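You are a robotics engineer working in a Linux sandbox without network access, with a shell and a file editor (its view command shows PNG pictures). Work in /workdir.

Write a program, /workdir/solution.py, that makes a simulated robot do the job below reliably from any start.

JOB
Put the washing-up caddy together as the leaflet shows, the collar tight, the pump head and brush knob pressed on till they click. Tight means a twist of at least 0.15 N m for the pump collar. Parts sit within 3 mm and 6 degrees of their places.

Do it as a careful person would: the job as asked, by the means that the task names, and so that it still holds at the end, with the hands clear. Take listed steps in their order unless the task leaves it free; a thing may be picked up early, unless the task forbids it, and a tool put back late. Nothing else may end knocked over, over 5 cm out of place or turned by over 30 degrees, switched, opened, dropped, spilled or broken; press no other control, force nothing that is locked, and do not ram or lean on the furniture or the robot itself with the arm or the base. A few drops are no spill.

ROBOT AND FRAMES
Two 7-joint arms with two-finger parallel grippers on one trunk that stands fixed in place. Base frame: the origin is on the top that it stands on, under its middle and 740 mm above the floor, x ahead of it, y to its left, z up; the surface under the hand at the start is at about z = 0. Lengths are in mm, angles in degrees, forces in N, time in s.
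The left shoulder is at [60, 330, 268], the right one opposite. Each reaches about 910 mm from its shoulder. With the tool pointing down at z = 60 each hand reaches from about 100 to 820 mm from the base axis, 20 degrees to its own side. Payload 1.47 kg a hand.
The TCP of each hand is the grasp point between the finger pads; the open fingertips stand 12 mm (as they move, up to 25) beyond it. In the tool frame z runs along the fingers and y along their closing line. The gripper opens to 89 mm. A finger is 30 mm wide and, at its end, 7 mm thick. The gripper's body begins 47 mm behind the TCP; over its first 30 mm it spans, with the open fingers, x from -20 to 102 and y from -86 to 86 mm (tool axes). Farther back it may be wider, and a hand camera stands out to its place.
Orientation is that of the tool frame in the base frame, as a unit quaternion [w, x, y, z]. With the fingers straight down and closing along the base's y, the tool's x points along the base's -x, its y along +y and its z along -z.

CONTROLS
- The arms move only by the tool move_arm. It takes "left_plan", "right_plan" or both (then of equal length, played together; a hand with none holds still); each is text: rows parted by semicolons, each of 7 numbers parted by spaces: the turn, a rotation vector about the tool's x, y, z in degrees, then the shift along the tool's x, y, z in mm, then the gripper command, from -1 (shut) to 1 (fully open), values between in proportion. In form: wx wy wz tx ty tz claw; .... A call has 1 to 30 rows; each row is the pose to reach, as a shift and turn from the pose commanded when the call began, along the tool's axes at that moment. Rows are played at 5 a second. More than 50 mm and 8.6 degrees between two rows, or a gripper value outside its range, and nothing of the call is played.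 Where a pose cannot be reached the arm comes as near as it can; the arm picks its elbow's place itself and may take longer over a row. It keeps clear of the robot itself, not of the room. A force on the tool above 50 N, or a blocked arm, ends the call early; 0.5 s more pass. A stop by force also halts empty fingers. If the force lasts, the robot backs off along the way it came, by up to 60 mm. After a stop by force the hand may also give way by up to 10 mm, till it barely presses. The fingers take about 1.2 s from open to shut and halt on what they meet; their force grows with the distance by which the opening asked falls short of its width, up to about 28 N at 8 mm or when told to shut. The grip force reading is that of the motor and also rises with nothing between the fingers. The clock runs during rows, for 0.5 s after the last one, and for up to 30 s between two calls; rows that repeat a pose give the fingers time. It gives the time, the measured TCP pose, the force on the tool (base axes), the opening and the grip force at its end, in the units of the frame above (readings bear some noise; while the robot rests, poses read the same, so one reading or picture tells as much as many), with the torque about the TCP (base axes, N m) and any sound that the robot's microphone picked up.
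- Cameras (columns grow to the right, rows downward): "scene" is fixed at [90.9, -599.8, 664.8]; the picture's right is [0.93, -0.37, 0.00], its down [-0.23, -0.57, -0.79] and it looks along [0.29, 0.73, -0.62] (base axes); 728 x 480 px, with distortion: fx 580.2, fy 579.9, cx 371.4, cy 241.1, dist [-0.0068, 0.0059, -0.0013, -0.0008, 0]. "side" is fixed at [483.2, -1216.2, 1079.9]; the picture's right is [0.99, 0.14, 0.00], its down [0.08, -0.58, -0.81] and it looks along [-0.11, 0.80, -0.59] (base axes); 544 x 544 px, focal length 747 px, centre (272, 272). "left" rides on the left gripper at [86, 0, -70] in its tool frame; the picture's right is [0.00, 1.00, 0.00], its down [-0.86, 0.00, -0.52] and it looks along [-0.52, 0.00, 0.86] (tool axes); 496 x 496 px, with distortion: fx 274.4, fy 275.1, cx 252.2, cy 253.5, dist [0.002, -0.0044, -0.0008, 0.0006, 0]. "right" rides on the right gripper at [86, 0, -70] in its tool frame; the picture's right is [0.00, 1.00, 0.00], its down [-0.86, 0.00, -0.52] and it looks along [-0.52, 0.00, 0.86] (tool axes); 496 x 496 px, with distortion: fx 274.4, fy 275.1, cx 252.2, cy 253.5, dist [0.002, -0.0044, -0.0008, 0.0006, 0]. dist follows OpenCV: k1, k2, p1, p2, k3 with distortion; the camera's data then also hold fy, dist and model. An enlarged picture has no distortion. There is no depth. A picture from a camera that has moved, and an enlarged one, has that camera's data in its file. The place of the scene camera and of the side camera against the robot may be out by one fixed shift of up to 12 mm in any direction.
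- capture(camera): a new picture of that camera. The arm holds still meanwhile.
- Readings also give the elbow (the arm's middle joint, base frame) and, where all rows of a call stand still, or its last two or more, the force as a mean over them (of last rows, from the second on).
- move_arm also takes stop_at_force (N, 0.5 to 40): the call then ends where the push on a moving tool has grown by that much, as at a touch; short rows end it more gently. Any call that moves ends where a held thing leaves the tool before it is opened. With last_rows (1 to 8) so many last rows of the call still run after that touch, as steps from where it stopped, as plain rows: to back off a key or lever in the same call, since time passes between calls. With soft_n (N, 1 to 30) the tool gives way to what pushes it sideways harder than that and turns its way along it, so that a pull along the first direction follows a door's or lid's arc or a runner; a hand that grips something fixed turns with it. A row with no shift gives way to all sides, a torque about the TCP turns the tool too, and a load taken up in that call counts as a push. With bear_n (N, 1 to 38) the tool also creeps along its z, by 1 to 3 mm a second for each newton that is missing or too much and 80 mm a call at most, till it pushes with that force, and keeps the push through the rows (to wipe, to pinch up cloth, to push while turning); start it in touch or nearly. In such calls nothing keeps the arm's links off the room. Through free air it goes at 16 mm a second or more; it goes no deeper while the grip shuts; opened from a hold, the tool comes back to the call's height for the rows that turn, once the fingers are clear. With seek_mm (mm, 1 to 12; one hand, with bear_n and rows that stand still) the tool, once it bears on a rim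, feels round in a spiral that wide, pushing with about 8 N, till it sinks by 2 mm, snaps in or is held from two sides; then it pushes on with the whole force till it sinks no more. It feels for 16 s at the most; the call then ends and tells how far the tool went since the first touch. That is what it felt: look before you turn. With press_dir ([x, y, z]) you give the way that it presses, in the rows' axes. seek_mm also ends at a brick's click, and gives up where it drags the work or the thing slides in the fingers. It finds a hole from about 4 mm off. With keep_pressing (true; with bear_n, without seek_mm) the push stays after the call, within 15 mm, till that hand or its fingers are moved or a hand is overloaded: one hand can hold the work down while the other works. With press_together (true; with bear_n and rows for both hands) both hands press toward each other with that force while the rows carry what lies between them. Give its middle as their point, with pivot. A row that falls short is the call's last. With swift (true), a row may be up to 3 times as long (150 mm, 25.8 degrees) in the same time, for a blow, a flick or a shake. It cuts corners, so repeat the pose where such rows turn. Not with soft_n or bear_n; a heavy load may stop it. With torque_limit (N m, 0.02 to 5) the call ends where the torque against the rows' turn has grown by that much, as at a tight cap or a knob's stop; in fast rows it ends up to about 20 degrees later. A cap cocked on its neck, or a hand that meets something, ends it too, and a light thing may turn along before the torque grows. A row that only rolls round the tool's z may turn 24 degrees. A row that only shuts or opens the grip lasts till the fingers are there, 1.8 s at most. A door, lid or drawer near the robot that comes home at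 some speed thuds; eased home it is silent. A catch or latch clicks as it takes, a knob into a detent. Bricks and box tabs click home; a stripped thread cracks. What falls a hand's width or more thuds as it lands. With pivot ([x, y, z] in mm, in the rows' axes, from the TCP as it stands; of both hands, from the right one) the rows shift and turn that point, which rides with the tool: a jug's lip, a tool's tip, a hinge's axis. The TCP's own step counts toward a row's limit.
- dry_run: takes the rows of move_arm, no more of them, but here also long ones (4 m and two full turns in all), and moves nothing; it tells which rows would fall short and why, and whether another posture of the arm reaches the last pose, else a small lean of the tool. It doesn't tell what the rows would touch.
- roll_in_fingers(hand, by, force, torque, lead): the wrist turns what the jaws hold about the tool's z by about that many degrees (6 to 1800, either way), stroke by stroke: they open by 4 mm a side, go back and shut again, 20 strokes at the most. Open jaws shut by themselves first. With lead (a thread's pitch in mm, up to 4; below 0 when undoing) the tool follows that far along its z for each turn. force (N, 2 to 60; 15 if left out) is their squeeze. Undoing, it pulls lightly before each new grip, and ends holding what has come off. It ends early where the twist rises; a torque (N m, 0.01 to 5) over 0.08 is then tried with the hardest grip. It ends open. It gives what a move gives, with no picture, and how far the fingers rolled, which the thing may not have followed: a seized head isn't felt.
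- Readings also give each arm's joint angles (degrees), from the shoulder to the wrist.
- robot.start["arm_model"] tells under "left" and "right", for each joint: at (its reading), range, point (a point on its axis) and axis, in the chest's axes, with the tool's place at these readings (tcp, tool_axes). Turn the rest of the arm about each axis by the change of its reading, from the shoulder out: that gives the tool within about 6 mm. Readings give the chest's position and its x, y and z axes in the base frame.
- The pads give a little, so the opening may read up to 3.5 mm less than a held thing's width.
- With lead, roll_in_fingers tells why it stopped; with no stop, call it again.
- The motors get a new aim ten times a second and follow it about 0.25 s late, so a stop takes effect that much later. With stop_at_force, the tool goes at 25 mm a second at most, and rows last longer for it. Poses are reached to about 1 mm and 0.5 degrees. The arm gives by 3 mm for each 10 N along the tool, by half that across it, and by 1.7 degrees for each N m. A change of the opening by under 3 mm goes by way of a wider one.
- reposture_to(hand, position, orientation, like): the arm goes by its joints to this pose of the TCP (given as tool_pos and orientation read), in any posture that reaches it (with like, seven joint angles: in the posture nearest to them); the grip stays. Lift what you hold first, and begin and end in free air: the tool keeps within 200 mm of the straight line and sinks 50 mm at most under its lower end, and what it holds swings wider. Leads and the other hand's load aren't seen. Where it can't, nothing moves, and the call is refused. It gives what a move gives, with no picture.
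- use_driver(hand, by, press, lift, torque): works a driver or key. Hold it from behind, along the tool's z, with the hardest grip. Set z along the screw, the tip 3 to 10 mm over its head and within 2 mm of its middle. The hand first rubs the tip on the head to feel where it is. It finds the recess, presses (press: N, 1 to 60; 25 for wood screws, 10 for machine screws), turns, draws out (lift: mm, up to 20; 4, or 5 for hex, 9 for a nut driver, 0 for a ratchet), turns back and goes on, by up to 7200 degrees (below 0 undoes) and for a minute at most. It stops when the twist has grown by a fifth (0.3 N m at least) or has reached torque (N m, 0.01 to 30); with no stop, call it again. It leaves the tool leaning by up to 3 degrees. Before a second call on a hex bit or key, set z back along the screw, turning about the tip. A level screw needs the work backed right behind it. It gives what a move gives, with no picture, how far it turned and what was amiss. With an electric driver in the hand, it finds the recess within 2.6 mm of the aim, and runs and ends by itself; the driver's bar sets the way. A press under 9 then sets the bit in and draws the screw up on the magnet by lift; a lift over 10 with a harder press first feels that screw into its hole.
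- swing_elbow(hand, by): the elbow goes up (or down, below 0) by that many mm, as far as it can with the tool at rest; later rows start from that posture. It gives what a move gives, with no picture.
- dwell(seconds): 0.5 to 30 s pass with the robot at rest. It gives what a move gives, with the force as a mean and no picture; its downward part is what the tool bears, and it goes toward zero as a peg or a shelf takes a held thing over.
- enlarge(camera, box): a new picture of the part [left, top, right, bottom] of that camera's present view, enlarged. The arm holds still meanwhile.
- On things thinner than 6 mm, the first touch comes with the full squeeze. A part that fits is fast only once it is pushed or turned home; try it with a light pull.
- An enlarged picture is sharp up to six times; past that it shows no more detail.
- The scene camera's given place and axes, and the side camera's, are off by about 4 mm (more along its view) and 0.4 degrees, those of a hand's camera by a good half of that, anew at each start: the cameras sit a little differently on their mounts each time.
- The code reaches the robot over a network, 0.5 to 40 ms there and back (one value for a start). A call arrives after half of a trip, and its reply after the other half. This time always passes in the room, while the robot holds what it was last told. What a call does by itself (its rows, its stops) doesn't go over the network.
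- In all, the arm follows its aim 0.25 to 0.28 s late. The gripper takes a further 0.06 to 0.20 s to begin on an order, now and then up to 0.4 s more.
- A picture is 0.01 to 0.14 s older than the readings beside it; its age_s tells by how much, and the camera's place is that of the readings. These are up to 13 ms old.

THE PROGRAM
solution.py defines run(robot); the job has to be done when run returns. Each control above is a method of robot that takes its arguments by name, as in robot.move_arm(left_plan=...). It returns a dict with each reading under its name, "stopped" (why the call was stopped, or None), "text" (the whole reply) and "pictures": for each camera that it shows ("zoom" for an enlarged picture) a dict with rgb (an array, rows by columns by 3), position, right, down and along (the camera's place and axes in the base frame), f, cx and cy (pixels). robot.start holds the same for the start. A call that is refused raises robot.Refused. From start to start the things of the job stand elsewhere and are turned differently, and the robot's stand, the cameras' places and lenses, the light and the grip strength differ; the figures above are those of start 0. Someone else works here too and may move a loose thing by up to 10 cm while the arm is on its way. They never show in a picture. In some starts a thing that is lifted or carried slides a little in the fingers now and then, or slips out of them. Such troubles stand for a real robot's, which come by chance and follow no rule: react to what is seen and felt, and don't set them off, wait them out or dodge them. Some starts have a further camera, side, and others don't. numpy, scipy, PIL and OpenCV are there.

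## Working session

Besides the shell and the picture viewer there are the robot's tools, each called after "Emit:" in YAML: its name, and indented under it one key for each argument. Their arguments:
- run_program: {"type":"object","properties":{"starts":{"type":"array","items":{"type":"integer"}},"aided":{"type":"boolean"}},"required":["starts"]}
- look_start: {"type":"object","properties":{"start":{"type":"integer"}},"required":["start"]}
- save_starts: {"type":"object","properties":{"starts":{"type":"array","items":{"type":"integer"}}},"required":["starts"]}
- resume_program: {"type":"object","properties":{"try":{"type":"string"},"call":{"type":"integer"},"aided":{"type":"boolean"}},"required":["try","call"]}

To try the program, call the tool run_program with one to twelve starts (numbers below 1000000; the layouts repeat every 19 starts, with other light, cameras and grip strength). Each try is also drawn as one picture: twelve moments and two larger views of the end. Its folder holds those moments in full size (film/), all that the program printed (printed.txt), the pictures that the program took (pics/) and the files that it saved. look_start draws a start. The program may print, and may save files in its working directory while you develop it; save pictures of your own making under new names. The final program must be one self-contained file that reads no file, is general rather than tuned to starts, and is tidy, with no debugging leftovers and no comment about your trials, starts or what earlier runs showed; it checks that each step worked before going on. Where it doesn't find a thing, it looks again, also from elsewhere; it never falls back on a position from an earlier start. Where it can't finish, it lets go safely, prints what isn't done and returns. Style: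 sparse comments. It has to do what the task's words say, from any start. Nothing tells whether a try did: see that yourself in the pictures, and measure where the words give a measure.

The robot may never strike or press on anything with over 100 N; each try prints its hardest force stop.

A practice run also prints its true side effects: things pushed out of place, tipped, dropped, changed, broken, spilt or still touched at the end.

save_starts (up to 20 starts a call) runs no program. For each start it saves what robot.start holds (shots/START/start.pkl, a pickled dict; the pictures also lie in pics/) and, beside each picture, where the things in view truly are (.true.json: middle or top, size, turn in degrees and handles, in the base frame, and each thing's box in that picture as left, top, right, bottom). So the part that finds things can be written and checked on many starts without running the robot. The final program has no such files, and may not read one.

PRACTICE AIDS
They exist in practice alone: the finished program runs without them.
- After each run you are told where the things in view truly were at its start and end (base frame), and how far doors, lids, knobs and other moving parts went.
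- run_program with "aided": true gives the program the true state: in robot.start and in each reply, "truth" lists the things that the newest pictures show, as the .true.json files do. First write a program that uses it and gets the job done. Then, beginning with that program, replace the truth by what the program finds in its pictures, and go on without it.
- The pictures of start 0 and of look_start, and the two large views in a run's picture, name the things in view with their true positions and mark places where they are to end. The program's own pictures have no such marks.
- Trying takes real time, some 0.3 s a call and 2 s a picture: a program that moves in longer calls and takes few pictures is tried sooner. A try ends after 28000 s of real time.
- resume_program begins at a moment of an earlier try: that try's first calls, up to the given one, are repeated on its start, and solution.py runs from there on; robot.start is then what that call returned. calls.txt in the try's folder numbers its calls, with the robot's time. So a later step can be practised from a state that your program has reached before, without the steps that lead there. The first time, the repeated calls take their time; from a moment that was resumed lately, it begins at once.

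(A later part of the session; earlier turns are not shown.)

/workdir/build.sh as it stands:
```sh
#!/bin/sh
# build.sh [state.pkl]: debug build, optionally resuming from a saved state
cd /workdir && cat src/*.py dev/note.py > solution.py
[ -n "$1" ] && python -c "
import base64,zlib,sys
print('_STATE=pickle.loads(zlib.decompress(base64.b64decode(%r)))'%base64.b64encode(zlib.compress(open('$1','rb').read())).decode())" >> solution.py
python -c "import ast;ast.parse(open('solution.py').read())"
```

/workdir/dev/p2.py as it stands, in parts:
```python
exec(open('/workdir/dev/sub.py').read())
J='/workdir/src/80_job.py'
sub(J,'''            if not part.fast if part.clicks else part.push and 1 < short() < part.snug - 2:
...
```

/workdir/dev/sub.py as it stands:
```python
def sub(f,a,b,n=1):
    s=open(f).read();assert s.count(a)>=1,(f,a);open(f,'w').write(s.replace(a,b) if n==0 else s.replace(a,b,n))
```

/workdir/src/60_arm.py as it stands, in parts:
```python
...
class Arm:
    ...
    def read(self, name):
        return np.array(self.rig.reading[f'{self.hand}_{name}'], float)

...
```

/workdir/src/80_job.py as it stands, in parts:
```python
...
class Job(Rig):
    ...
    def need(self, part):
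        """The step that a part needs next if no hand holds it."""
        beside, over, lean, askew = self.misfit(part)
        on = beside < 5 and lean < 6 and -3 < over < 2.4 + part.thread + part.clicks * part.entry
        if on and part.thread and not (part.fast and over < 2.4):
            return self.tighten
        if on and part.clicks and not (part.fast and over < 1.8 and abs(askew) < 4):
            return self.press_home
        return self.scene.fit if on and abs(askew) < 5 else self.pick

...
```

```bash
cd /workdir && python - <<'EOF'
exec(open('/workdir/dev/sub.py').read())
sub('/workdir/src/80_job.py','-3 < over < 2.4','over < 2.4')
EOF
./build.sh
```

```text
(no output)
```

Emit:
run_program:
  starts: [2,5,6,12]
  aided: true

```text
start 2: the program ran to its end; ended at 597 s after 303 calls; force stops 0; side effects: none; picture: runs/028_start2/film.png
truly, at the start (base frame, mm): caddy base middle [330.0, -13.0, 18.0], turned -87.0 degrees; square soap bottle middle [152.0, 173.0, 48.0], turned 6.0 degrees; soap pump middle [369.0, 189.0, 74.0], turned -93.0 degrees; sponge grate middle [257.0, -281.0, 40.0], turned 21.0 degrees; brush head middle [354.0, -205.0, 44.0], turned 54.0 degrees; cloth rail middle [408.0, -260.0, 67.0], turned 2.0 degrees; pump collar middle [308.0, 365.0, 9.0], turned -15.0 degrees; pump head middle [217.0, -72.0, 12.0], turned 134.0 degrees; brush knob middle [345.0, -302.0, 43.0], turned -88.0 degrees; leaflet middle [558.0, 56.0, 133.0], turned -87.0 degrees; rail packing middle [328.0, -263.0, 12.0], turned -88.0 degrees; pump packing middle [316.0, 232.0, 24.0], turned -93.0 degrees; yellow baby t-shirt middle [373.0, -480.0, 23.0], its own corners (two of the hem, then the upper outer ends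) [[429.0, -528.0, 35.0], [277.0, -530.0, 2.0], [359.0, -384.0, 1.0], [448.0, -511.0, 27.0]], the middle of its top edge [439.0, -525.0, 2.0], 25% lying open
truly, at the end (base frame, mm): caddy base middle [330.0, -13.0, 18.0], turned -87.0 degrees; square soap bottle middle [316.0, 67.0, 59.0], turned -87.0 degrees; soap pump middle [317.0, 68.0, 77.0], turned -89.0 degrees; sponge grate middle [321.0, -13.0, 37.0], turned -88.0 degrees; brush head middle [325.0, -93.0, 43.0], turned 13.0 degrees; cloth rail middle [367.0, -41.0, 76.0], turned -177.0 degrees; pump collar middle [316.0, 67.0, 103.0], turned 2.0 degrees; pump head middle [317.0, 58.0, 136.0], turned -88.0 degrees; brush knob middle [325.0, -93.0, 73.0], turned -83.0 degrees; yellow baby t-shirt middle [373.0, -480.0, 23.0], its own corners (two of the hem, then the upper outer ends) [[429.0, -528.0, 35.0], [277.0, -530.0, 2.0], [359.0, -384.0, 1.0], [448.0, -511.0, 27.0]], the middle of its top edge [439.0, -525.0, 2.0], 25% lying open; red baby t-shirt middle [373.0, 467.0, 20.0], its own corners (two of the hem, then the upper outer ends) [[329.0, 488.0, 1.0], [361.0, 484.0, 2.0], [311.0, 497.0, 3.0], [404.0, 413.0, 1.0]], the middle of its top edge [381.0, 536.0, 2.0], 28% lying open; rail packing middle [329.0, -263.0, 12.0], turned -88.0 degrees
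The caddy is put together.

start 5: the program ran to its end; ended at 613 s after 307 calls; force stops 0; side effects: none; picture: runs/028_start5/film.png
truly, at the start (base frame, mm): caddy base middle [301.0, -26.0, 18.0], turned 120.0 degrees; square soap bottle middle [352.0, 273.0, 62.0], turned 58.0 degrees; soap pump middle [410.0, 180.0, 74.0], turned -90.0 degrees; sponge grate middle [281.0, -255.0, 40.0], turned -91.0 degrees; brush head middle [361.0, -216.0, 44.0], turned -91.0 degrees; cloth rail middle [426.0, -257.0, 67.0], turned -1.0 degrees; pump collar middle [275.0, 348.0, 9.0], turned -135.0 degrees; pump head middle [333.0, 137.0, 26.0], turned 0.0 degrees; brush knob middle [360.0, -296.0, 43.0], turned -91.0 degrees; rail packing middle [346.0, -256.0, 12.0], turned -91.0 degrees; leaflet middle [591.0, -8.0, 133.0], turned -87.0 degrees; pump packing middle [355.0, 220.0, 24.0], turned -90.0 degrees; yellow baby t-shirt middle [423.0, -479.0, 23.0], its own corners (two of the hem, then the upper outer ends) [[479.0, -528.0, 35.0], [327.0, -530.0, 2.0], [409.0, -384.0, 1.0], [498.0, -511.0, 27.0]], the middle of its top edge [490.0, -525.0, 2.0], 25% lying open
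truly, at the end (base frame, mm): caddy base middle [301.0, -26.0, 18.0], turned 120.0 degrees; square soap bottle middle [349.0, -90.0, 59.0], turned 30.0 degrees; soap pump middle [349.0, -90.0, 77.0], turned -109.0 degrees; sponge grate middle [309.0, -22.0, 37.0], turned -60.0 degrees; brush head middle [270.0, 48.0, 43.0], turned -122.0 degrees; cloth rail middle [253.0, -19.0, 76.0], turned 30.0 degrees; pump collar middle [349.0, -90.0, 103.0], turned -17.0 degrees; pump head middle [344.0, -81.0, 136.0], turned 120.0 degrees; brush knob middle [270.0, 48.0, 73.0], turned -92.0 degrees; yellow baby t-shirt middle [423.0, -479.0, 23.0], its own corners (two of the hem, then the upper outer ends) [[479.0, -528.0, 35.0], [327.0, -530.0, 2.0], [409.0, -384.0, 1.0], [498.0, -511.0, 27.0]], the middle of its top edge [490.0, -525.0, 2.0], 25% lying open; red baby t-shirt middle [423.0, 467.0, 20.0], its own corners (two of the hem, then the upper outer ends) [[379.0, 488.0, 1.0], [411.0, 484.0, 2.0], [361.0, 497.0, 3.0], [454.0, 413.0, 1.0]], the middle of its top edge [430.0, 536.0, 2.0], 28% lying open; rail packing middle [345.0, -256.0, 12.0], turned -91.0 degrees
The caddy is put together.

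start 6: the program ran to its end; ended at 683 s after 328 calls; force stops 0; side effects: none; picture: runs/028_start6/film.png
truly, at the start (base frame, mm): caddy base middle [361.0, 84.0, 18.0], turned 94.0 degrees; square soap bottle middle [149.0, 424.0, 53.0], turned -67.0 degrees; soap pump middle [336.0, 289.0, 74.0], turned -98.0 degrees; sponge grate middle [197.0, -95.0, 40.0], turned -177.0 degrees; brush head middle [286.0, -120.0, 44.0], turned -21.0 degrees; cloth rail middle [355.0, -146.0, 67.0], turned 2.0 degrees; pump collar middle [183.0, 204.0, 9.0], turned 160.0 degrees; pump head middle [388.0, 249.0, 12.0], turned -167.0 degrees; brush knob middle [322.0, -204.0, 43.0], turned -77.0 degrees; rail packing middle [275.0, -150.0, 12.0], turned -88.0 degrees; leaflet middle [557.0, 65.0, 133.0], turned -90.0 degrees; pump packing middle [287.0, 336.0, 24.0], turned -98.0 degrees; yellow baby t-shirt middle [373.0, -379.0, 23.0], its own corners (two of the hem, then the upper outer ends) [[429.0, -428.0, 35.0], [277.0, -430.0, 2.0], [359.0, -284.0, 1.0], [448.0, -411.0, 27.0]], the middle of its top edge [440.0, -425.0, 2.0], 25% lying open
truly, at the end (base frame, mm): caddy base middle [361.0, 84.0, 18.0], turned 94.0 degrees; square soap bottle middle [375.0, 5.0, 59.0], turned -86.0 degrees; soap pump middle [375.0, 6.0, 77.0], turned -109.0 degrees; sponge grate middle [370.0, 85.0, 37.0], turned 94.0 degrees; brush head middle [363.0, 165.0, 43.0], turned 12.0 degrees; cloth rail middle [322.0, 112.0, 76.0], turned 4.0 degrees; pump collar middle [375.0, 5.0, 103.0], turned 146.0 degrees; pump head middle [374.0, 15.0, 137.0], turned 94.0 degrees; brush knob middle [363.0, 165.0, 73.0], turned -44.0 degrees; red baby t-shirt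 middle [373.0, 567.0, 20.0], its own corners (two of the hem, then the upper outer ends) [[329.0, 588.0, 1.0], [361.0, 584.0, 2.0], [311.0, 597.0, 3.0], [403.0, 513.0, 1.0]], the middle of its top edge [380.0, 636.0, 2.0], 28% lying open; yellow baby t-shirt middle [373.0, -379.0, 23.0], its own corners (two of the hem, then the upper outer ends) [[429.0, -428.0, 35.0], [277.0, -430.0, 2.0], [359.0, -284.0, 1.0], [448.0, -411.0, 27.0]], the middle of its top edge [440.0, -425.0, 2.0], 25% lying open; pump packing middle [287.0, 336.0, 24.0], turned -98.0 degrees
Trying again: the rail lies differently
The caddy is put together.

start 12: the program ran to its end; ended at 254 s after 69 calls; force stops 0; side effects: none; picture: runs/028_start12/film.png
truly, at the start (base frame, mm): caddy base middle [216.0, -76.0, 18.0], turned -45.0 degrees; square soap bottle middle [135.0, 243.0, 26.0], turned -60.0 degrees; soap pump middle [351.0, 133.0, 74.0], turned -92.0 degrees; sponge grate middle [231.0, -349.0, 40.0], turned 90.0 degrees; brush head middle [305.0, -276.0, 44.0], turned -88.0 degrees; cloth rail middle [371.0, -313.0, 67.0], turned 2.0 degrees; pump collar middle [230.0, 97.0, 23.0], turned -107.0 degrees; pump head middle [278.0, 305.0, 12.0], turned 97.0 degrees; brush knob middle [334.0, -358.0, 43.0], turned -76.0 degrees; yellow baby t-shirt middle [373.0, -529.0, 23.0], its own corners (two of the hem, then the upper outer ends) [[429.0, -578.0, 35.0], [277.0, -580.0, 2.0], [359.0, -434.0, 1.0], [448.0, -561.0, 27.0]], the middle of its top edge [440.0, -575.0, 2.0], 25% lying open; pump packing middle [297.0, 174.0, 24.0], turned -92.0 degrees; leaflet middle [540.0, -129.0, 133.0], turned -93.0 degrees; rail packing middle [291.0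, -316.0, 12.0], turned -88.0 degrees; red baby t-shirt middle [373.0, 417.0, 20.0], its own corners (two of the hem, then the upper outer ends) [[329.0, 438.0, 1.0], [361.0, 434.0, 2.0], [311.0, 447.0, 3.0], [404.0, 363.0, 1.0]], the middle of its top edge [380.0, 486.0, 2.0], 28% lying open
truly, at the end (base frame, mm): caddy base middle [216.0, -76.0, 18.0], turned -45.0 degrees; square soap bottle middle [135.0, 243.0, 26.0], turned -60.0 degrees; soap pump middle [351.0, 133.0, 74.0], turned -92.0 degrees; sponge grate middle [231.0, -349.0, 40.0], turned 90.0 degrees; brush head middle [305.0, -276.0, 44.0], turned -88.0 degrees; cloth rail middle [371.0, -313.0, 67.0], turned 2.0 degrees; pump collar middle [230.0, 97.0, 23.0], turned -107.0 degrees; pump head middle [278.0, 305.0, 12.0], turned 97.0 degrees; brush knob middle [334.0, -358.0, 43.0], turned -76.0 degrees; yellow baby t-shirt middle [373.0, -529.0, 23.0], its own corners (two of the hem, then the upper outer ends) [[429.0, -578.0, 35.0], [277.0, -580.0, 2.0], [359.0, -434.0, 1.0], [448.0, -561.0, 27.0]], the middle of its top edge [440.0, -575.0, 2.0], 25% lying open; red baby t-shirt middle [373.0, 417.0, 20.0], its own corners (two of the hem, then the upper outer ends) [[329.0, 438.0, 1.0], [361.0, 434.0, 2.0], [311.0, 447.0, 3.0], [404.0, 363.0, 1.0]], the middle of its top edge [380.0, 486.0, 2.0], 28% lying open; rail packing middle [291.0, -316.0, 12.0], turned -88.0 degrees
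Trying again: the left arm finds no way to its work
Trying again: the left arm finds no way to its work
Trying again: the left arm finds no way to its work
Trying again: the left arm finds no way to its work
Trying again: the left arm finds no way to its work
Trying again: the left arm finds no way to its work
Trying again: the left arm finds no way to its work
Trying again: the left arm finds no way to its work
Trying again: the left arm finds no way to its work
Trying again: the left arm finds no way to its work
Trying again: the left arm finds no way to its work
Trying again: the left arm finds no way to its work
Trying again: the left arm finds no way to its work
Trying again: the left arm finds no way to its work
Trying again: the left arm finds no way to its work
Trying again: the left arm finds no way to its work
Trying again: the left arm finds no way to its work
Trying again: the left arm finds no way to its work
Trying again: the left arm finds no way to its work
Trying again: the left arm finds no way to its work
Trying again: the left arm finds no way to its work
Trying again: the left arm finds no way to its work
Trying again: the left arm finds no way to its work
Trying again: the left arm finds no way to its work
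Not done: bottle, pump, collar, pump head, grate, brush head, knob, rail
```

```bash
cd /workdir; cat runs/028_start12/notes.txt | cut -c1-200 | head -60; tail -30 runs/028_start12/trace.txt | cut -c1-200; ls runs/028_start12/s*.pkl
```

```text
#0 c30 38s search leaflet 0.79 [ 538.7 -129.8    0. ] z[  0   0 100] x-93
#1 c30 40s search base 0.60 [213.5 -78.3   0. ] z[  0   0 100] x-45
#2 c54 81s calibrated base 0.19 [215.1 -76.2   0. ] z[  0   0 100] x-45[array([-1.3, -1.4,  1.4, -0.5,  1.9,  0.8]), array([ 0.3,  2.7, -3.5, -0.6, -1.2, -0.5])]
#3 c54 89s search pump packing 0.70 [296.6 173.8   0. ] z[  0   0 100] x-91
#4 c54 94s search rail packing 0.76 [ 290.8 -316.4   -0. ] z[  0   0 100] x92
#5 c54 103s search bottle 0.74 [176.7 266.3  25.7] z[-87 -49   0] x-36
#6 c54 109s search pump 0.64 [350.3 132.4  18. ] z[  0   0 100] x-0
#7 c54 116s search collar 0.77 [229.2  96.8  14. ] z[  0   0 100] x1
#8 c54 135s search pump head 0.68 [278.9 295.3  23. ] z[   0    0 -100] x97
#9 c54 145s search grate 0.74 [ 230.9 -349.3   24. ] z[  0   0 100] x90
#10 c54 156s search brush head 0.65 [ 304.  -275.6   24. ] z[  0   0 100] x0
#11 c54 163s search knob 0.56 [ 333.1 -358.2   24. ] z[  0   0 100] x-0
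#12 c54 167s search rail 0.79 [ 370.5 -313.6    4. ] z[  0   0 100] x2
#13 c54 173s pick bottle 25.07 [ 54.1 197.1  69.2] z[ 75  43 -50] x29 left w51.4 tilt30 c56
>> Trying again: the left arm finds no way to its work
#14 c58 203s pick bottle 30.24 [ 53.  196.5  69.9] z[ 75  43 -50] x29 left w51.4 tilt30 c58
>> Trying again: the left arm finds no way to its work
#15 c58 209s pick bottle 28.17 [ 51.5 195.6  64. ] z[ 75  43 -50] x29 left w51.4 tilt30 c62
>> Trying again: the left arm finds no way to its work
#16 c59 222s pick bottle 32.82 [ 51.9 195.8  70.7] z[ 75  43 -50] x29 left w51.4 tilt30 c53
>> Trying again: the left arm finds no way to its work
#17 c59 228s pick bottle 25.07 [ 54.1 197.1  69.2] z[ 75  43 -50] x29 left w51.4 tilt30 c68
>> Trying again: the left arm finds no way to its work
#18 c60 241s pick bottle 25.07 [ 54.1 197.1  69.2] z[ 75  43 -50] x29 left w51.4 tilt30 c61
>> Trying again: the left arm finds no way to its work
#19 c60 248s pick bottle 28.17 [ 51.5 195.6  64. ] z[ 75  43 -50] x29 left w51.4 tilt30 c57
>> Trying again: the left arm finds no way to its work
#20 c61 263s pick bottle 23.53 [ 55.2 197.8  68.4] z[ 75  43 -50] x29 left w51.4 tilt30 c63
>> Trying again: the left arm finds no way to its work
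#21 c61 269s pick bottle 32.82 [ 51.9 195.8  70.7] z[ 75  43 -50] x29 left w51.4 tilt30 c55
>> Trying again: the left arm finds no way to its work
#22 c61 276s pick bottle 25.07 [ 54.1 197.1  69.2] z[ 75  43 -50] x29 left w51.4 tilt30 c65
>> Trying again: the left arm finds no way to its work
#23 c61 282s pick bottle 31.64 [ 50.4 195.   64.7] z[ 75  43 -50] x29 left w51.4 tilt30 c61
>> Trying again: the left arm finds no way to its work
#24 c62 303s pick bottle 28.17 [ 51.5 195.6  64. ] z[ 75  43 -50] x29 left w51.4 tilt30 c60
>> Trying again: the left arm finds no way to its work
#25 c63 316s pick bottle 32.82 [ 51.9 195.8  70.7] z[ 75  43 -50] x29 left w51.4 tilt30 c58
>> Trying again: the left arm finds no way to its work
#26 c64 328s pick bottle 32.82 [ 51.9 195.8  70.7] z[ 75  43 -50] x29 left w51.4 tilt30 c54
>> Trying again: the left arm finds no way to its work
#27 c65 339s pick bottle 33.38 [ 49.2 194.4  65.5] z[ 75  43 -50] x29 left w51.4 tilt30 c57
>> Trying again: the left arm finds no way to its work
#28 c65 345s pick bottle 25.07 [ 54.1 197.1  69.2] z[ 75  43 -50] x29 left w51.4 tilt30 c59
>> Trying again: the left arm finds no way to its work
#29 c65 351s pick bottle 25.07 [ 54.1 197.1  69.2] z[ 75  43 -50] x29 left w51.4 tilt30 c60
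>> Trying again: the left arm finds no way to its work
#30 c66 368s pick bottle 27.47 [ 52.6 196.3  63.2] z[ 75  43 -50] x29 left w51.4 tilt30 c62
>> Trying again: the left arm finds no way to its work
#31 c67 377s pick bottle 25.07 [ 54.1 197.1  69.2] z[ 75  43 -50] x29 left w51.4 tilt30 c61
>> Trying again: the left arm finds no way to its work
#32 c67 382s pick bottle 28.17 [ 51.5 195.6  64. ] z[ 75  43 -50] x29 left w51.4 tilt30 c62
>> Trying again: the left arm finds no way to its work
#33 c67 388s pick bottle 27.47 [ 52.6 196.3  63.2] z[ 75  43 -50] x29 left w51.4 tilt30 c63
>> Trying again: the left arm finds no way to its work
#34 c67 393s pick bottle 27.47 [ 52.6 196.3  63.2] z[ 75  43 -50] x29 left w51.4 tilt30 c61
>> Trying again: the left arm finds no way to its work
#35 c67 397s pick bottle 28.17 [ 51.5 195.6  64. ] z[ 75  43 -50] x29 left w51.4 tilt30 c62
>> Trying again: the left arm finds no way to its work
#36 c68 416s pick bottle 23.53 [ 55.2 197.8  68.4] z[ 75  43 -50] x29 left w51.4 tilt30 c62
c40 reposture_to hand=left like=[ 49.  15.  26.  93.  -3.  85. -34.] | l [207.7, -144.1, 258.0] w88.9 F[0.3, 1.0, -0.2]
c41 reposture_to hand=left like=[65. 37.  3. 70.  1. 99.  7.] | l [262.6, -163.3, 194.5] w88.9 F[0.3, 0.6, 0.4]
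c42 enlarge camera=left box=[127  76 377 326]
c43 reposture_to hand=left like=[32. 14.  2. 87.  1. 96. 34.] | l [452.8, 60.7, 293.4] w88.9 F[0.3, 0.1, -0.7]
c44 reposture_to hand=left like=[ -0.  -9.   1. 104.   0.  93.  60.] | l [455.5, 324.9, 357.7] w88.9 F[0.7, 0.0, 0.1]
c45 reposture_to hand=left like=[-33. -31.  -0. 121.  -0.  91.  87.] | l [319.6, 499.3, 380.1] w88.9 F[0.3, 0.7, 0.4]
c46 reposture_to hand=right like=[  2. -32.   0. 135.   7.  79.  79.] | r [367.2, -289.0, 294.1] w88.6 F[0.2, -0.3, 0.6]
c47 reposture_to hand=right like=[ 38. -33.   0. 150.  14.  67.  72.] | r [257.8, -115.5, 210.7] w88.6 F[0.3, 0.3, -0.4]
c48 enlarge camera=right box=[125  74 377 325]
c49 reposture_to hand=right like=[ 56. -30.   2. 147.   1.  68.   7.] | r [215.2, -79.2, 206.9] w88.6 F[-0.1, 0.4, -0.5]
c50 reposture_to hand=right like=[ 76. -26.   2. 144. -12.  68. -58.] | r [168.2, -40.9, 211.5] w88.6 F[0.3, 0.1, -0.2]
c51 enlarge camera=right box=[127  74 377 325]
c52 reposture_to hand=right like=[ 69.   4.  -2. 108.  -4.  88. -31.] | r [234.1, 34.7, 242.3] w88.6 F[-0.2, 0.4, -0.8]
c53 reposture_to hand=right like=[ 64.  34.  -7.  72.   3. 109.  -3.] | r [305.8, 81.5, 215.4] w88.6 F[-0.1, -0.1, -0.4]
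c54 enlarge camera=right box=[151  98 353 300]
c55 reposture_to hand=right like=[ 30.  12.  -3.  88.   1. 103.  28.] | r [445.1, -124.7, 299.9] w88.6 F[0.4, -0.9, 0.2]
c56 reposture_to hand=right like=[ -1.  -9.  -2. 104.   0.  97.  57.] | r [436.8, -345.6, 356.2] w88.6 F[-0.9, -0.2, -0.5]
c57 reposture_to hand=right like=[-33. -31.  -0. 121.  -0.  91.  87.] | r [320.4, -499.6, 380.4] w88.6 F[0.3, -1.4, 0.1]
c58 move_arm  | l [320.2, 499.9, 380.0] w58.1 F[-0.3, -0.1, -0.8]
c59 move_arm  | l [320.2, 499.8, 380.0] w64.9 F[0.1, 0.0, -0.5]
c60 move_arm  | l [320.2, 499.8, 379.9] w57.9 F[0.1, -0.2, 0.2]
c61 move_arm  | l [320.2, 499.8, 380.0] w64.6 F[1.4, -0.3, 0.8]
c62 move_arm  | l [320.2, 499.8, 380.0] w58.2 F[0.9, -0.3, -0.1]
c63 move_arm  | l [320.2, 499.8, 380.0] w64.9 F[-0.3, 0.0, -0.1]
c64 move_arm  | l [320.2, 499.8, 379.9] w58.7 F[-0.4, 0.0, -0.1]
c65 move_arm  | l [320.1, 499.8, 379.9] w65.4 F[-0.3, -0.5, 0.2]
c66 move_arm  | l [320.1, 499.8, 379.8] w59.0 F[-0.6, 0.3, 0.2]
c67 move_arm  | l [320.1, 499.8, 379.8] w65.8 F[0.9, 0.2, 0.5]
c68 move_arm  | l [320.1, 499.8, 379.8] w58.8 F[0.3, 0.4, 0.5]
c69 move_arm  | l [320.1, 499.8, 379.7] w65.7 F[0.3, -0.5, -0.9]
runs/028_start12/s54.pkl
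runs/028_start12/s58.pkl
runs/028_start12/s59.pkl
runs/028_start12/s60.pkl
runs/028_start12/s61.pkl
runs/028_start12/s62.pkl
runs/028_start12/s63.pkl
runs/028_start12/s64.pkl
runs/028_start12/s65.pkl
runs/028_start12/s66.pkl
runs/028_start12/s67.pkl
runs/028_start12/s68.pkl
runs/028_start12/s69.pkl
```

```bash
cd /workdir && for s in 2 5 6; do echo == $s; grep -vE "search|confirm" runs/028_start$s/notes.txt | cut -c1-150; done
```

```text
== 2
#2 c52 75s calibrated base 0.14 [330.3 -12.2   0. ] z[  0   0 100] x-87[array([ 0.1, -1.3, -5.8, -0.1,  2. , -1.5]), array([-0.2,  1.7, -3. , -0.8, -2
#13 c52 176s pick bottle 11.43 [173.3 176.1 145.1] z[-26  -3 -97] x-174 right w51.4 tilt15 c14
#14 c57 201s take bottle 0.72 [152.4 173.3  -0. ] z[  0   0 100] x96
#15 c69 235s parent base 0.55 d[ 0.3 -0.4  0. ] r[0. 0. 0.]
#16 c69 236s in hand bottle 0.78 d[0.5 1.4 0. ] r[ 0.2  0.  -0. ]
#17 c71 243s lowered bottle 0.62 d[0.5 0.6 0.6] r[ 0.1  0.1 -0.3] 
#18 c75 249s verify bottle 0.77 d[-0.1  0.1  0.3] r[-0.1  0.2 -0.3]
#19 c75 250s pick pump 1.60 [370.1 189.6 202.9] z[   0    0 -100] x-120 left w12.1 tilt0 c8
#20 c82 260s take pump 0.67 [369.1 189.2  18. ] z[  0   0 100] x0
#21 c93 281s parent bottle 0.72 d[-0.1  0.5  0. ] r[ 0. -0. -0.]
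#22 c93 281s in hand pump 0.56 d[ 0.2  2.  -0.1] r[ 0.6 -0.2 -0. ]
#23 c95 289s lowered pump 0.03 d[-0.2 -0.8  0. ] r[ 0.2 -0.1  0. ] 
#24 c99 296s verify pump 0.65 d[-1.4 -3.8 -0.6] r[-1.9  0.8  0. ]
#25 c99 300s pick collar 143.00 [303.6 361.7 117.5] z[   0    0 -100] x48 left w32.2 tilt180 c50
#26 c105 315s take collar 0.78 [308.3 365.1  17. ] z[   0    0 -100] x-89
#27 c113 341s hand over collar 56.47 [313.2 -91.8 189.8] z[-26  97   0] x-165 right w32.2 tilt30 c157
#28 c118 350s in hand collar 0.68 d[0.3 2.2 0.8] r[ 0.8 -0.2  3.5]
#29 c134 388s parent pump 0.65 d[ 1.9  2.9 -0. ] r[-0. -0. -0.]
#30 c134 388s in hand collar 0.75 d[0.6 0.1 1.2] r[-2.7  2.2 -0. ]
#31 c136 399s lowered collar -0.73 d[-0.2  0.4 -0.7] r[ 0.1 -0.1 -0. ] 
#32 c140 405s verify collar 0.73 d[-0.4  1.1 -0.6] r[0.7 0.3 0. ]
#33 c145 413s take collar 0.73 [316.9  67.  102.4] z[  0   0 100] x-87
#34 c149 452s rolled collar 4.50 [316.6  66.6 125.4] z[   0    0 -100] x-132
   c150 roll_in_fingers the twist at the wrist rose to the torque asked for []
#35 c150 490s rolled collar 7.40 [317.4  66.5 122.5] z[  -1    1 -100] x-105 the twist at the wrist rose to the torque asked for
#36 c157 500s verify collar 0.76 d[-0.8  0.4 -8.3] r[-0.6 -0.1 -0. ]
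#37 c157 500s pick pump head 0.00 [224.4 -78.5 101.3] z[   0    0 -100] x119 left w22 tilt0 c27
#38 c161 505s take pump head 0.67 [224.4 -78.6   0. ] z[  0   0 100] x134
#39 c175 523s parent pump 0.55 d[-0.4  0.4 -0. ] r[-0. -0. -0.]
#40 c175 523s in hand pump head 0.63 d[-0.1 -0.5  1.8] r[-0.5 -0.9  0.1]
#41 c177 527s lowered pump head 7.22 d[ 0.5 -0.5  7.2] r[-0.1 -0.1 -0. ] 
#42 c178 530s pushed pump head 1.22 d[ 0.5 -1.1  1.2] r[-0.1 -0.1 -0. ] heard: snap
#43 c182 534s verify pump head 0.59 d[0.2 0.4 0.7] r[ 0.7 -2.6  0.1]
#44 c182 537s pick grate 32.33 [ 289.2 -268.   138. ] z[   0    0 -100] x111 right w2.6 tilt0 c28
#45 c188 546s take grate 0.62 [ 257.5 -280.4   24. ] z[  0   0 100] x21
#46 c202 572s parent base 0.55 d[-0.4  0.1 -0. ] r[-0. -0. -0.]
#47 c202 572s in hand grate 0.66 d[ 0.6  0.4 -0.4] r[-0.   0.8  0. ]
#48 c204 576s lowered grate -0.30 d[ 0.5  0.3 -0.3] r[-0.1 -0.   0. ] 
#49 c208 580s verify grate 0.65 d[ 0.8  0.5 -1.2] r[ 0.2 -0.5 -0.2]
#50 c208 580s pick brush head 0.00 [ 354.3 -203.9  133.6] z[   0    0 -100] x-1 right w47 tilt0 c4
#51 c214 589s take brush head 0.47 [ 354.5 -204.5   24. ] z[  0   0 100] x-3
#52 c226 605s parent base 0.53 d[ 0.1  0.5 -0. ] r[0. 0. 0.]
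#53 c226 605s in hand brush head 0.59 d[-0.6  1.3 -0.1] r[0.2 0.3 0. ]
#54 c228 609s lowered brush head 0.21 d[ 0.  -0.3  0.2] r[0.2 0.1 0.1] 
#55 c232 614s verify brush head 0.65 d[ 0.4 -0.6 -0.2] r[0.2 0.4 0. ]
#56 c232 614s pick knob 0.00 [ 345.5 -301.6  130.8] z[   0    0 -100] x-32 right w36 tilt0 c11
#57 c238 624s take knob 0.56 [ 344.9 -301.5   24. ] z[  0   0 100] x-1
#58 c251 641s parent brush head 0.61 d[ 0.1 -0.5  0. ] r[0. 0. 0.]
#59 c251 642s in hand knob 0.58 d[ 0.5  0.  -0.1] r[-0.   0.3 -0. ]
#60 c253 646s lowered knob 0.34 d[0.2 0.6 0.3] r[-0.2 -0.  -0. ] heard: snap
#61 c257 651s verify knob 0.61 d[-0.1  0.7  0.2] r[-0.1 -0.1 -0. ]
#62 c257 652s pick rail 0.00 [ 408.6 -259.5  214.4] z[   0    0 -100] x-88 right w6 tilt0 c4
#63 c264 668s take rail 0.65 [ 409.  -259.3    4. ] z[  0   0 100] x2
#64 c278 709s parent base 0.71 d[-0.1 -0.3 -0. ] r[ 0.  0. -0.]
#65 c278 709s in hand rail 0.67 d[ 0.7  0.1 -1.5] r[-0.2 -0.1 -0. ]
#66 c280 716s lowered rail -0.92 d[ 0.6  0.3 -0.9] r[-0.2  0.1  0.1] 
#67 c284 721s verify rail 0.58 d[-1.1 -0.2 -2.3] r[-0.1 -0.2 -0.3]
#68 c292 735s verify pump head 0.65 d[-0.2  0.9 -0.2] r[ 1.1  0.6 -1. ]
#69 c300 751s verify knob 0.62 d[0.5 0.8 0.3] r[ 0.4 -0.1 -0. ]
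>> The caddy is put together.
== 5
#2 c53 82s calibrated base 0.22 [300.4 -25.5   0. ] z[  0   0 100] x120[array([-0.3,  1.4,  1.8, -2.9,  0.3,  0.4]), array([ 1.4, -1.6, -3.9, -1.5,  1
#13 c53 174s pick bottle 0.08 [351.3 273.7 161.9] z[   0    0 -100] x58 left w51.4 tilt0 c8
#14 c58 200s take bottle 0.73 [351.9 273.4  14. ] z[  0   0 100] x58
#15 c69 226s parent base 0.59 d[-0.2  1.   0. ] r[ 0.  0. -0.]
#16 c69 226s in hand bottle 0.75 d[-0.5  0.6 -0.1] r[ 0.2 -0.4  0. ]
#17 c71 234s lowered bottle 0.57 d[ 0.  -0.3  0.6] r[ 0.3 -0.2  0.1] 
#18 c75 240s verify bottle 0.74 d[-0.  -1.1  0.6] r[-0.6  0.4  0.6]
#19 c75 240s pick pump 1.60 [410.3 180.2 202.9] z[   0    0 -100] x30 left w12.1 tilt0 c5
#20 c79 246s take pump 0.65 [410.3 180.8  18. ] z[  0   0 100] x0
#21 c91 279s parent bottle 0.78 d[0.4 0.8 0. ] r[ 0.  0. -0.]
#22 c91 279s in hand pump 0.58 d[-1.2  0.2 -0.1] r[ 0.  -0.1 -0. ]
#23 c93 288s lowered pump 0.21 d[-0.4  0.6  0.2] r[ 0.3 -0.1 -0. ] 
#24 c97 295s verify pump 0.66 d[ 1.2  1.  -0.5] r[ 0.2 -0.8 -0. ]
#25 c97 299s pick collar 139.47 [274.  348.4  99. ] z[   0    0 -100] x92 right w32.2 tilt180 c34
#26 c105 321s take collar 0.77 [274.6 348.   17. ] z[   0    0 -100] x-89
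#27 c112 342s hand over collar 48.97 [312.5  90.5 203. ] z[-18 -97 -19] x159 left w32.2 tilt30 c200
#28 c117 352s in hand collar 0.73 d[-1.   0.5  1. ] r[-0.4 -0.   0.2]
#29 c132 392s parent pump 0.70 d[-1.5 -0.5  0. ] r[ 0.  0. -0.]
#30 c132 392s in hand collar 0.70 d[-0.7  0.2  0.3] r[0.1 0.2 0. ]
#31 c134 402s lowered collar -0.00 d[-0.5 -0.6 -0. ] r[-0.2  0.   0. ] 
#32 c138 408s verify collar 0.79 d[-0.  -1.2  0.2] r[-0.2  0.2  0. ]
#33 c142 412s take collar 0.73 [348.6 -89.9 103.1] z[  0   0 100] x118
#34 c146 462s rolled collar 4.90 [348.  -90.4 126. ] z[   1    1 -100] x-135
   c147 roll_in_fingers the twist at the wrist rose to the torque asked for []
#35 c147 500s rolled collar 5.70 [347.8 -91.9 125.2] z[   1    2 -100] x-94 the twist at the wrist rose to the torque asked for
#36 c156 512s verify collar 0.76 d[ 0.2 -1.  -7.9] r[0.2 0.2 0. ]
#37 c156 513s pick pump head 0.00 [323.5 137.7 115.3] z[   0    0 -100] x-14 right w22 tilt0 c15
#38 c160 518s take pump head 0.66 [323.1 137.6  14. ] z[  0   0 100] x0
#39 c171 534s parent pump 0.49 d[ 0.2 -0.9 -0. ] r[ 0. -0. -0.]
#40 c171 535s in hand pump head 0.62 d[-0.8  1.4  0.2] r[-0.4  0.8 -0.6]
#41 c173 538s lowered pump head 5.92 d[-0.8 -0.1  5.9] r[ 0.1 -0.1  0.2] 
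#42 c174 541s pushed pump head 0.52 d[1.4 1.6 0.5] r[ 0.2 -0.2  0.2] heard: snap
#43 c178 546s verify pump head 0.68 d[0.1 0.5 0.1] r[0.2 0.  0.4]
#44 c178 548s pick grate 32.33 [ 281.  -220.3  137.9] z[   0    0 -100] x-1 left w2.6 tilt0 c18
#45 c184 556s take grate 0.64 [ 280.8 -254.9   24. ] z[  0   0 100] x89
#46 c197 578s parent base 0.57 d[ 0.1 -0.9  0. ] r[ 0.  0. -0.]
#47 c197 578s in hand grate 0.64 d[-0.   0.5 -0.5] r[ 0.3 -0.5 -0. ]
#48 c199 582s lowered grate -0.14 d[-0.1 -1.2 -0.1] r[ 0.1 -0.1  0.1] 
#49 c203 587s verify grate 0.55 d[ 0.9 -0.9 -0.3] r[ 0.1 -1.1  0.1]
#50 c203 587s pick brush head 0.00 [ 360.8 -215.6  133.6] z[   0    0 -100] x31 left w47 tilt0 c14
#51 c210 593s take brush head 0.50 [ 361.3 -215.6   24. ] z[  0   0 100] x2
#52 c224 616s parent base 0.60 d[ 0.4 -0.3 -0. ] r[-0. -0.  0.]
#53 c224 617s in hand brush head 0.66 d[-1.5  0.3  0.2] r[-0.2  0.1  0. ]
#54 c226 621s lowered brush head 0.59 d[ 0.7 -0.6  0.6] r[ 0.1 -0.2 -0. ] 
#55 c230 626s verify brush head 0.69 d[ 0.7 -0.2 -0.2] r[-0.4  0.6  0. ]
#56 c230 626s pick knob 0.00 [ 359.6 -295.4  130.8] z[   0    0 -100] x-14 left w36 tilt0 c26
#57 c240 637s take knob 0.56 [ 359.9 -296.    24. ] z[  0   0 100] x4
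#58 c257 679s parent brush head 0.63 d[0.3 0.  0. ] r[0. 0. 0.]
#59 c257 679s in hand knob 0.54 d[1.  0.  0.5] r[-0.5  0.2 -0. ]
#60 c259 685s lowered knob 0.02 d[0.3 0.1 0. ] r[-0.   0.1  0. ] heard: snap
#61 c263 692s verify knob 0.63 d[0.2 0.3 0.1] r[ 0.2 -0.3 -0. ]
#62 c263 692s pick rail 0.00 [ 425.1 -256.9  214.4] z[   0    0 -100] x89 right w6 tilt0 c15
#63 c270 705s take rail 0.66 [ 425.5 -255.6    4. ] z[  0   0 100] x-1
#64 c282 726s parent base 0.74 d[-0.3  0.2 -0. ] r[-0. -0. -0.]
#65 c282 726s in hand rail 0.69 d[ 0.  -0.7 -0.3] r[ 0.2  0.  -0.5]
#66 c284 731s lowered rail 21.34 d[ 0.4  0.5 21.3] r[ 0.2 -0.1 -0.1] 
#67 c286 738s lowered rail -0.36 d[ 0.4 -0.5 -0.4] r[ 0.3 -0.1 -0.1] 
#68 c290 746s verify rail 0.66 d[ 0.2 -0.4 -0.5] r[ 0.1 -0.   0.2]
#69 c297 758s verify pump head 0.67 d[-0.2  1.6 -0.3] r[ 0.  -0.   0.2]
#70 c304 768s verify knob 0.52 d[ 0.5 -0.   0.1] r[ 0.7  0.3 -0. ]
>> The caddy is put together.
== 6
#2 c52 77s calibrated base 0.26 [359.7  84.    0. ] z[  0   0 100] x94[array([-1.1, -2.1, -6.3, -0.2, -1.9, -1.3]), array([ 1.7,  1.4, -1.2,  3.2,  0.
#14 c59 186s pick bottle 11.43 [157.7 459.4 145.7] z[-13 -37 -92] x18 left w51.4 tilt15 c22
#15 c63 209s take bottle 0.74 [154.8 411.4   7.2] z[-11  27  95] x-67
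#16 c74 245s parent base 0.67 d[ 1.2  0.3 -0. ] r[ 0.  0. -0.]
#17 c74 245s in hand bottle 0.78 d[ 0.7 -0.1 -0.2] r[ 0.  -0.4 -0. ]
#18 c76 251s lowered bottle -0.08 d[-0.  -0.4 -0.1] r[ 0.1 -0.1 -0. ] 
#19 c80 258s verify bottle 0.72 d[-0.9  0.4  0. ] r[ 0.2  0.3 -0.2]
#20 c80 258s pick pump 1.60 [335.2 288.9 202.9] z[   0    0 -100] x0 left w12.1 tilt0 c10
#21 c85 265s take pump 0.63 [336.2 288.8  18. ] z[  0   0 100] x6
#22 c94 284s parent bottle 0.76 d[ 0.7 -0.4  0. ] r[-0. -0. -0.]
#23 c94 285s in hand pump 0.57 d[-0.5  1.4  0. ] r[1.1 0.4 0. ]
#24 c96 295s lowered pump 0.20 d[ 0.  -0.7  0.2] r[-0.1  0.2 -0.1] 
#25 c100 303s verify pump 0.68 d[ 0.5 -0.4 -0.7] r[-0.2 -0.7 -0. ]
#26 c100 306s pick collar 21.30 [191.5 198.3  96. ] z[   0    0 -100] x-32 right w32.2 tilt0 c15
#27 c106 322s take collar 0.78 [181.  204.2   0. ] z[  0   0 100] x-2
#28 c118 346s parent pump 0.61 d[-1.5 -0.  -0. ] r[-0. -0.  0.]
#29 c118 346s in hand collar 0.71 d[ 0.4 -1.1 -0.1] r[ 0.  -0.3  0. ]
#30 c120 355s lowered collar -0.66 d[-0.1  0.  -0.7] r[-0.2 -0.1 -0. ] 
#31 c124 362s verify collar 0.70 d[ 0.2  0.1 -0.6] r[-0.1 -0.1 -0. ]
#32 c131 373s take collar 0.72 [374.3   5.3 102.4] z[  0   0 100] x99
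#33 c135 428s rolled collar 2.90 [375.1   4.8 126.8] z[   1    1 -100] x-144
   c136 roll_in_fingers the twist at the wrist rose to the torque asked for []
#34 c136 469s rolled collar 5.70 [374.8   4.3 124. ] z[   1    1 -100] x-110 the twist at the wrist rose to the torque asked for
#35 c143 478s verify collar 0.75 d[-0.3  0.2 -8.4] r[0.5 0.6 0. ]
#36 c143 479s pick pump head 16.50 [408.  250.1 101.3] z[   0    0 -100] x-2 left w22 tilt0 c21
#37 c147 483s take pump head 0.67 [397.3 250.7   0. ] z[  0   0 100] x-168
#38 c159 501s parent pump 0.59 d[0.1 0.1 0. ] r[-0. -0. -0.]
#39 c159 501s in hand pump head 0.62 d[-1.  -1.7  1. ] r[ 0.3  0.2 -0.9]
#40 c161 505s lowered pump head 6.57 d[ 0.2 -0.3  6.6] r[0.1 0.1 0.2] 
#41 c162 508s pushed pump head -0.53 d[ 0.3 -0.8 -0.5] r[-0.   0.2  0.2] heard: snap
#42 c166 513s verify pump head 0.70 d[ 0.4  1.6 -0.8] r[ 1.1 -0.6  0.4]
#43 c166 514s pick grate 27.80 [161.8 -96.6 136.5] z[   0    0 -100] x-87 left w2.6 tilt0 c10
#44 c170 518s take grate 0.65 [196.2 -95.4  24. ] z[  0   0 100] x-177
#45 c181 536s parent base 0.52 d[-1.5  0.1  0. ] r[-0. -0.  0.]
#46 c181 536s in hand grate 0.62 d[-1.1  0.3 -1. ] r[-0.   0.2 -0. ]
#47 c183 539s lowered grate -1.01 d[ 0.5  0.4 -1. ] r[-0.2  0.3  0.2] 
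#48 c187 544s verify grate 0.64 d[ 1.   0.4 -1.9] r[0.  0.6 0.3]
#49 c187 544s pick brush head 0.00 [ 285.  -119.9  133.6] z[   0    0 -100] x-163 left w47 tilt0 c7
#50 c193 549s take brush head 0.58 [ 284.9 -119.5   24. ] z[  0   0 100] x3
#51 c206 572s parent base 0.60 d[-0.  -0.1 -0. ] r[-0. -0. -0.]
#52 c206 572s in hand brush head 0.57 d[ 0.3  1.5 -1.3] r[0.8 1.1 0. ]
#53 c208 575s lowered brush head -0.19 d[ 0.3 -0.4 -0.2] r[ 0. -0.  0.] 
#54 c212 579s verify brush head 0.62 d[-0.6 -1.5 -0.5] r[-0.4  1.1 -0. ]
#55 c212 579s pick knob 0.00 [ 320.5 -203.6  160.8] z[   0    0 -100] x-165 left w36 tilt0 c14
#56 c220 587s take knob 0.53 [ 319.9 -203.6   24. ] z[  0   0 100] x2
#57 c232 606s parent brush head 0.58 d[-0.2 -0.2  0. ] r[0. 0. 0.]
#58 c232 607s in hand knob 0.46 d[ 1.7  1.2 -1.4] r[-2.  -1.7  0. ]
#59 c234 612s lowered knob 0.33 d[ 1.3 -0.   0.3] r[-0.  -0.5 -0. ] heard: snap
#60 c238 617s verify knob 0.47 d[ 0.4  0.6 -0.6] r[ 0.5 -0.3  0. ]
#61 c238 618s pick rail 0.00 [ 353.6 -146.5  214.4] z[   0    0 -100] x-88 left w6 tilt0 c11
#62 c246 628s take rail 0.68 [ 354.1 -147.3    4. ] z[  0   0 100] x2
#63 c262 689s parent base 0.70 d[ 0.6 -0.2 -0. ] r[0. 0. 0.]
#64 c262 689s in hand rail 0.62 d[ 0.7 -0.  -0.7] r[ 0.3 -0.5 -0.1]
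#65 c264 699s lowered rail -0.56 d[ 0.4 -0.7 -0.6] r[ 0.4 -0.4  0.1] 
#66 c268 708s verify rail 0.66 d[ 0.  -0.2  3.8] r[ 0.3 -2.  -0.2]
#67 c268 708s pick rail 0.00 [313.1 110.  227. ] z[   3    1 -100] x-86 left w6 tilt0 c3
#68 c276 724s take rail 0.62 [322.1 108.1  16.8] z[ -3  -1 100] x-176
>> Trying again: the rail lies differently
#69 c276 724s pick rail 0.00 [314.9 106.9 227. ] z[   3    1 -100] x-86 left w6 tilt0 c7
#70 c278 725s take rail 0.62 [321.8 107.6  16.8] z[ -3  -1 100] x-176
#71 c290 755s parent base 0.65 d[-0.3  0.  -0. ] r[-0. -0.  0.]
#72 c290 755s in hand rail 0.69 d[-1.5  3.5 -4.3] r[-0.2  0.2  0.3]
#73 c305 802s parent base 0.67 d[ 0.3 -1.3 -0. ] r[ 0.  0. -0.]
#74 c305 802s in hand rail 0.66 d[-0.1 -0.3  0.1] r[ 0.   0.2 -0.2]
#75 c307 810s lowered rail -0.75 d[ 0.3  0.2 -0.7] r[ 0.2 -0.1 -0.1] 
#76 c311 816s verify rail 0.65 d[-1.1  0.7 -2.9] r[ 0.   2.  -0.1]
#77 c322 839s verify pump head 0.66 d[ 0.9  3.  -0.5] r[ 0.5 -0.3  0.1]
#78 c326 846s verify knob 0.50 d[-0.2  3.3 -0.3] r[ 0.2  0.1 -0. ]
>> The caddy is put together.
```

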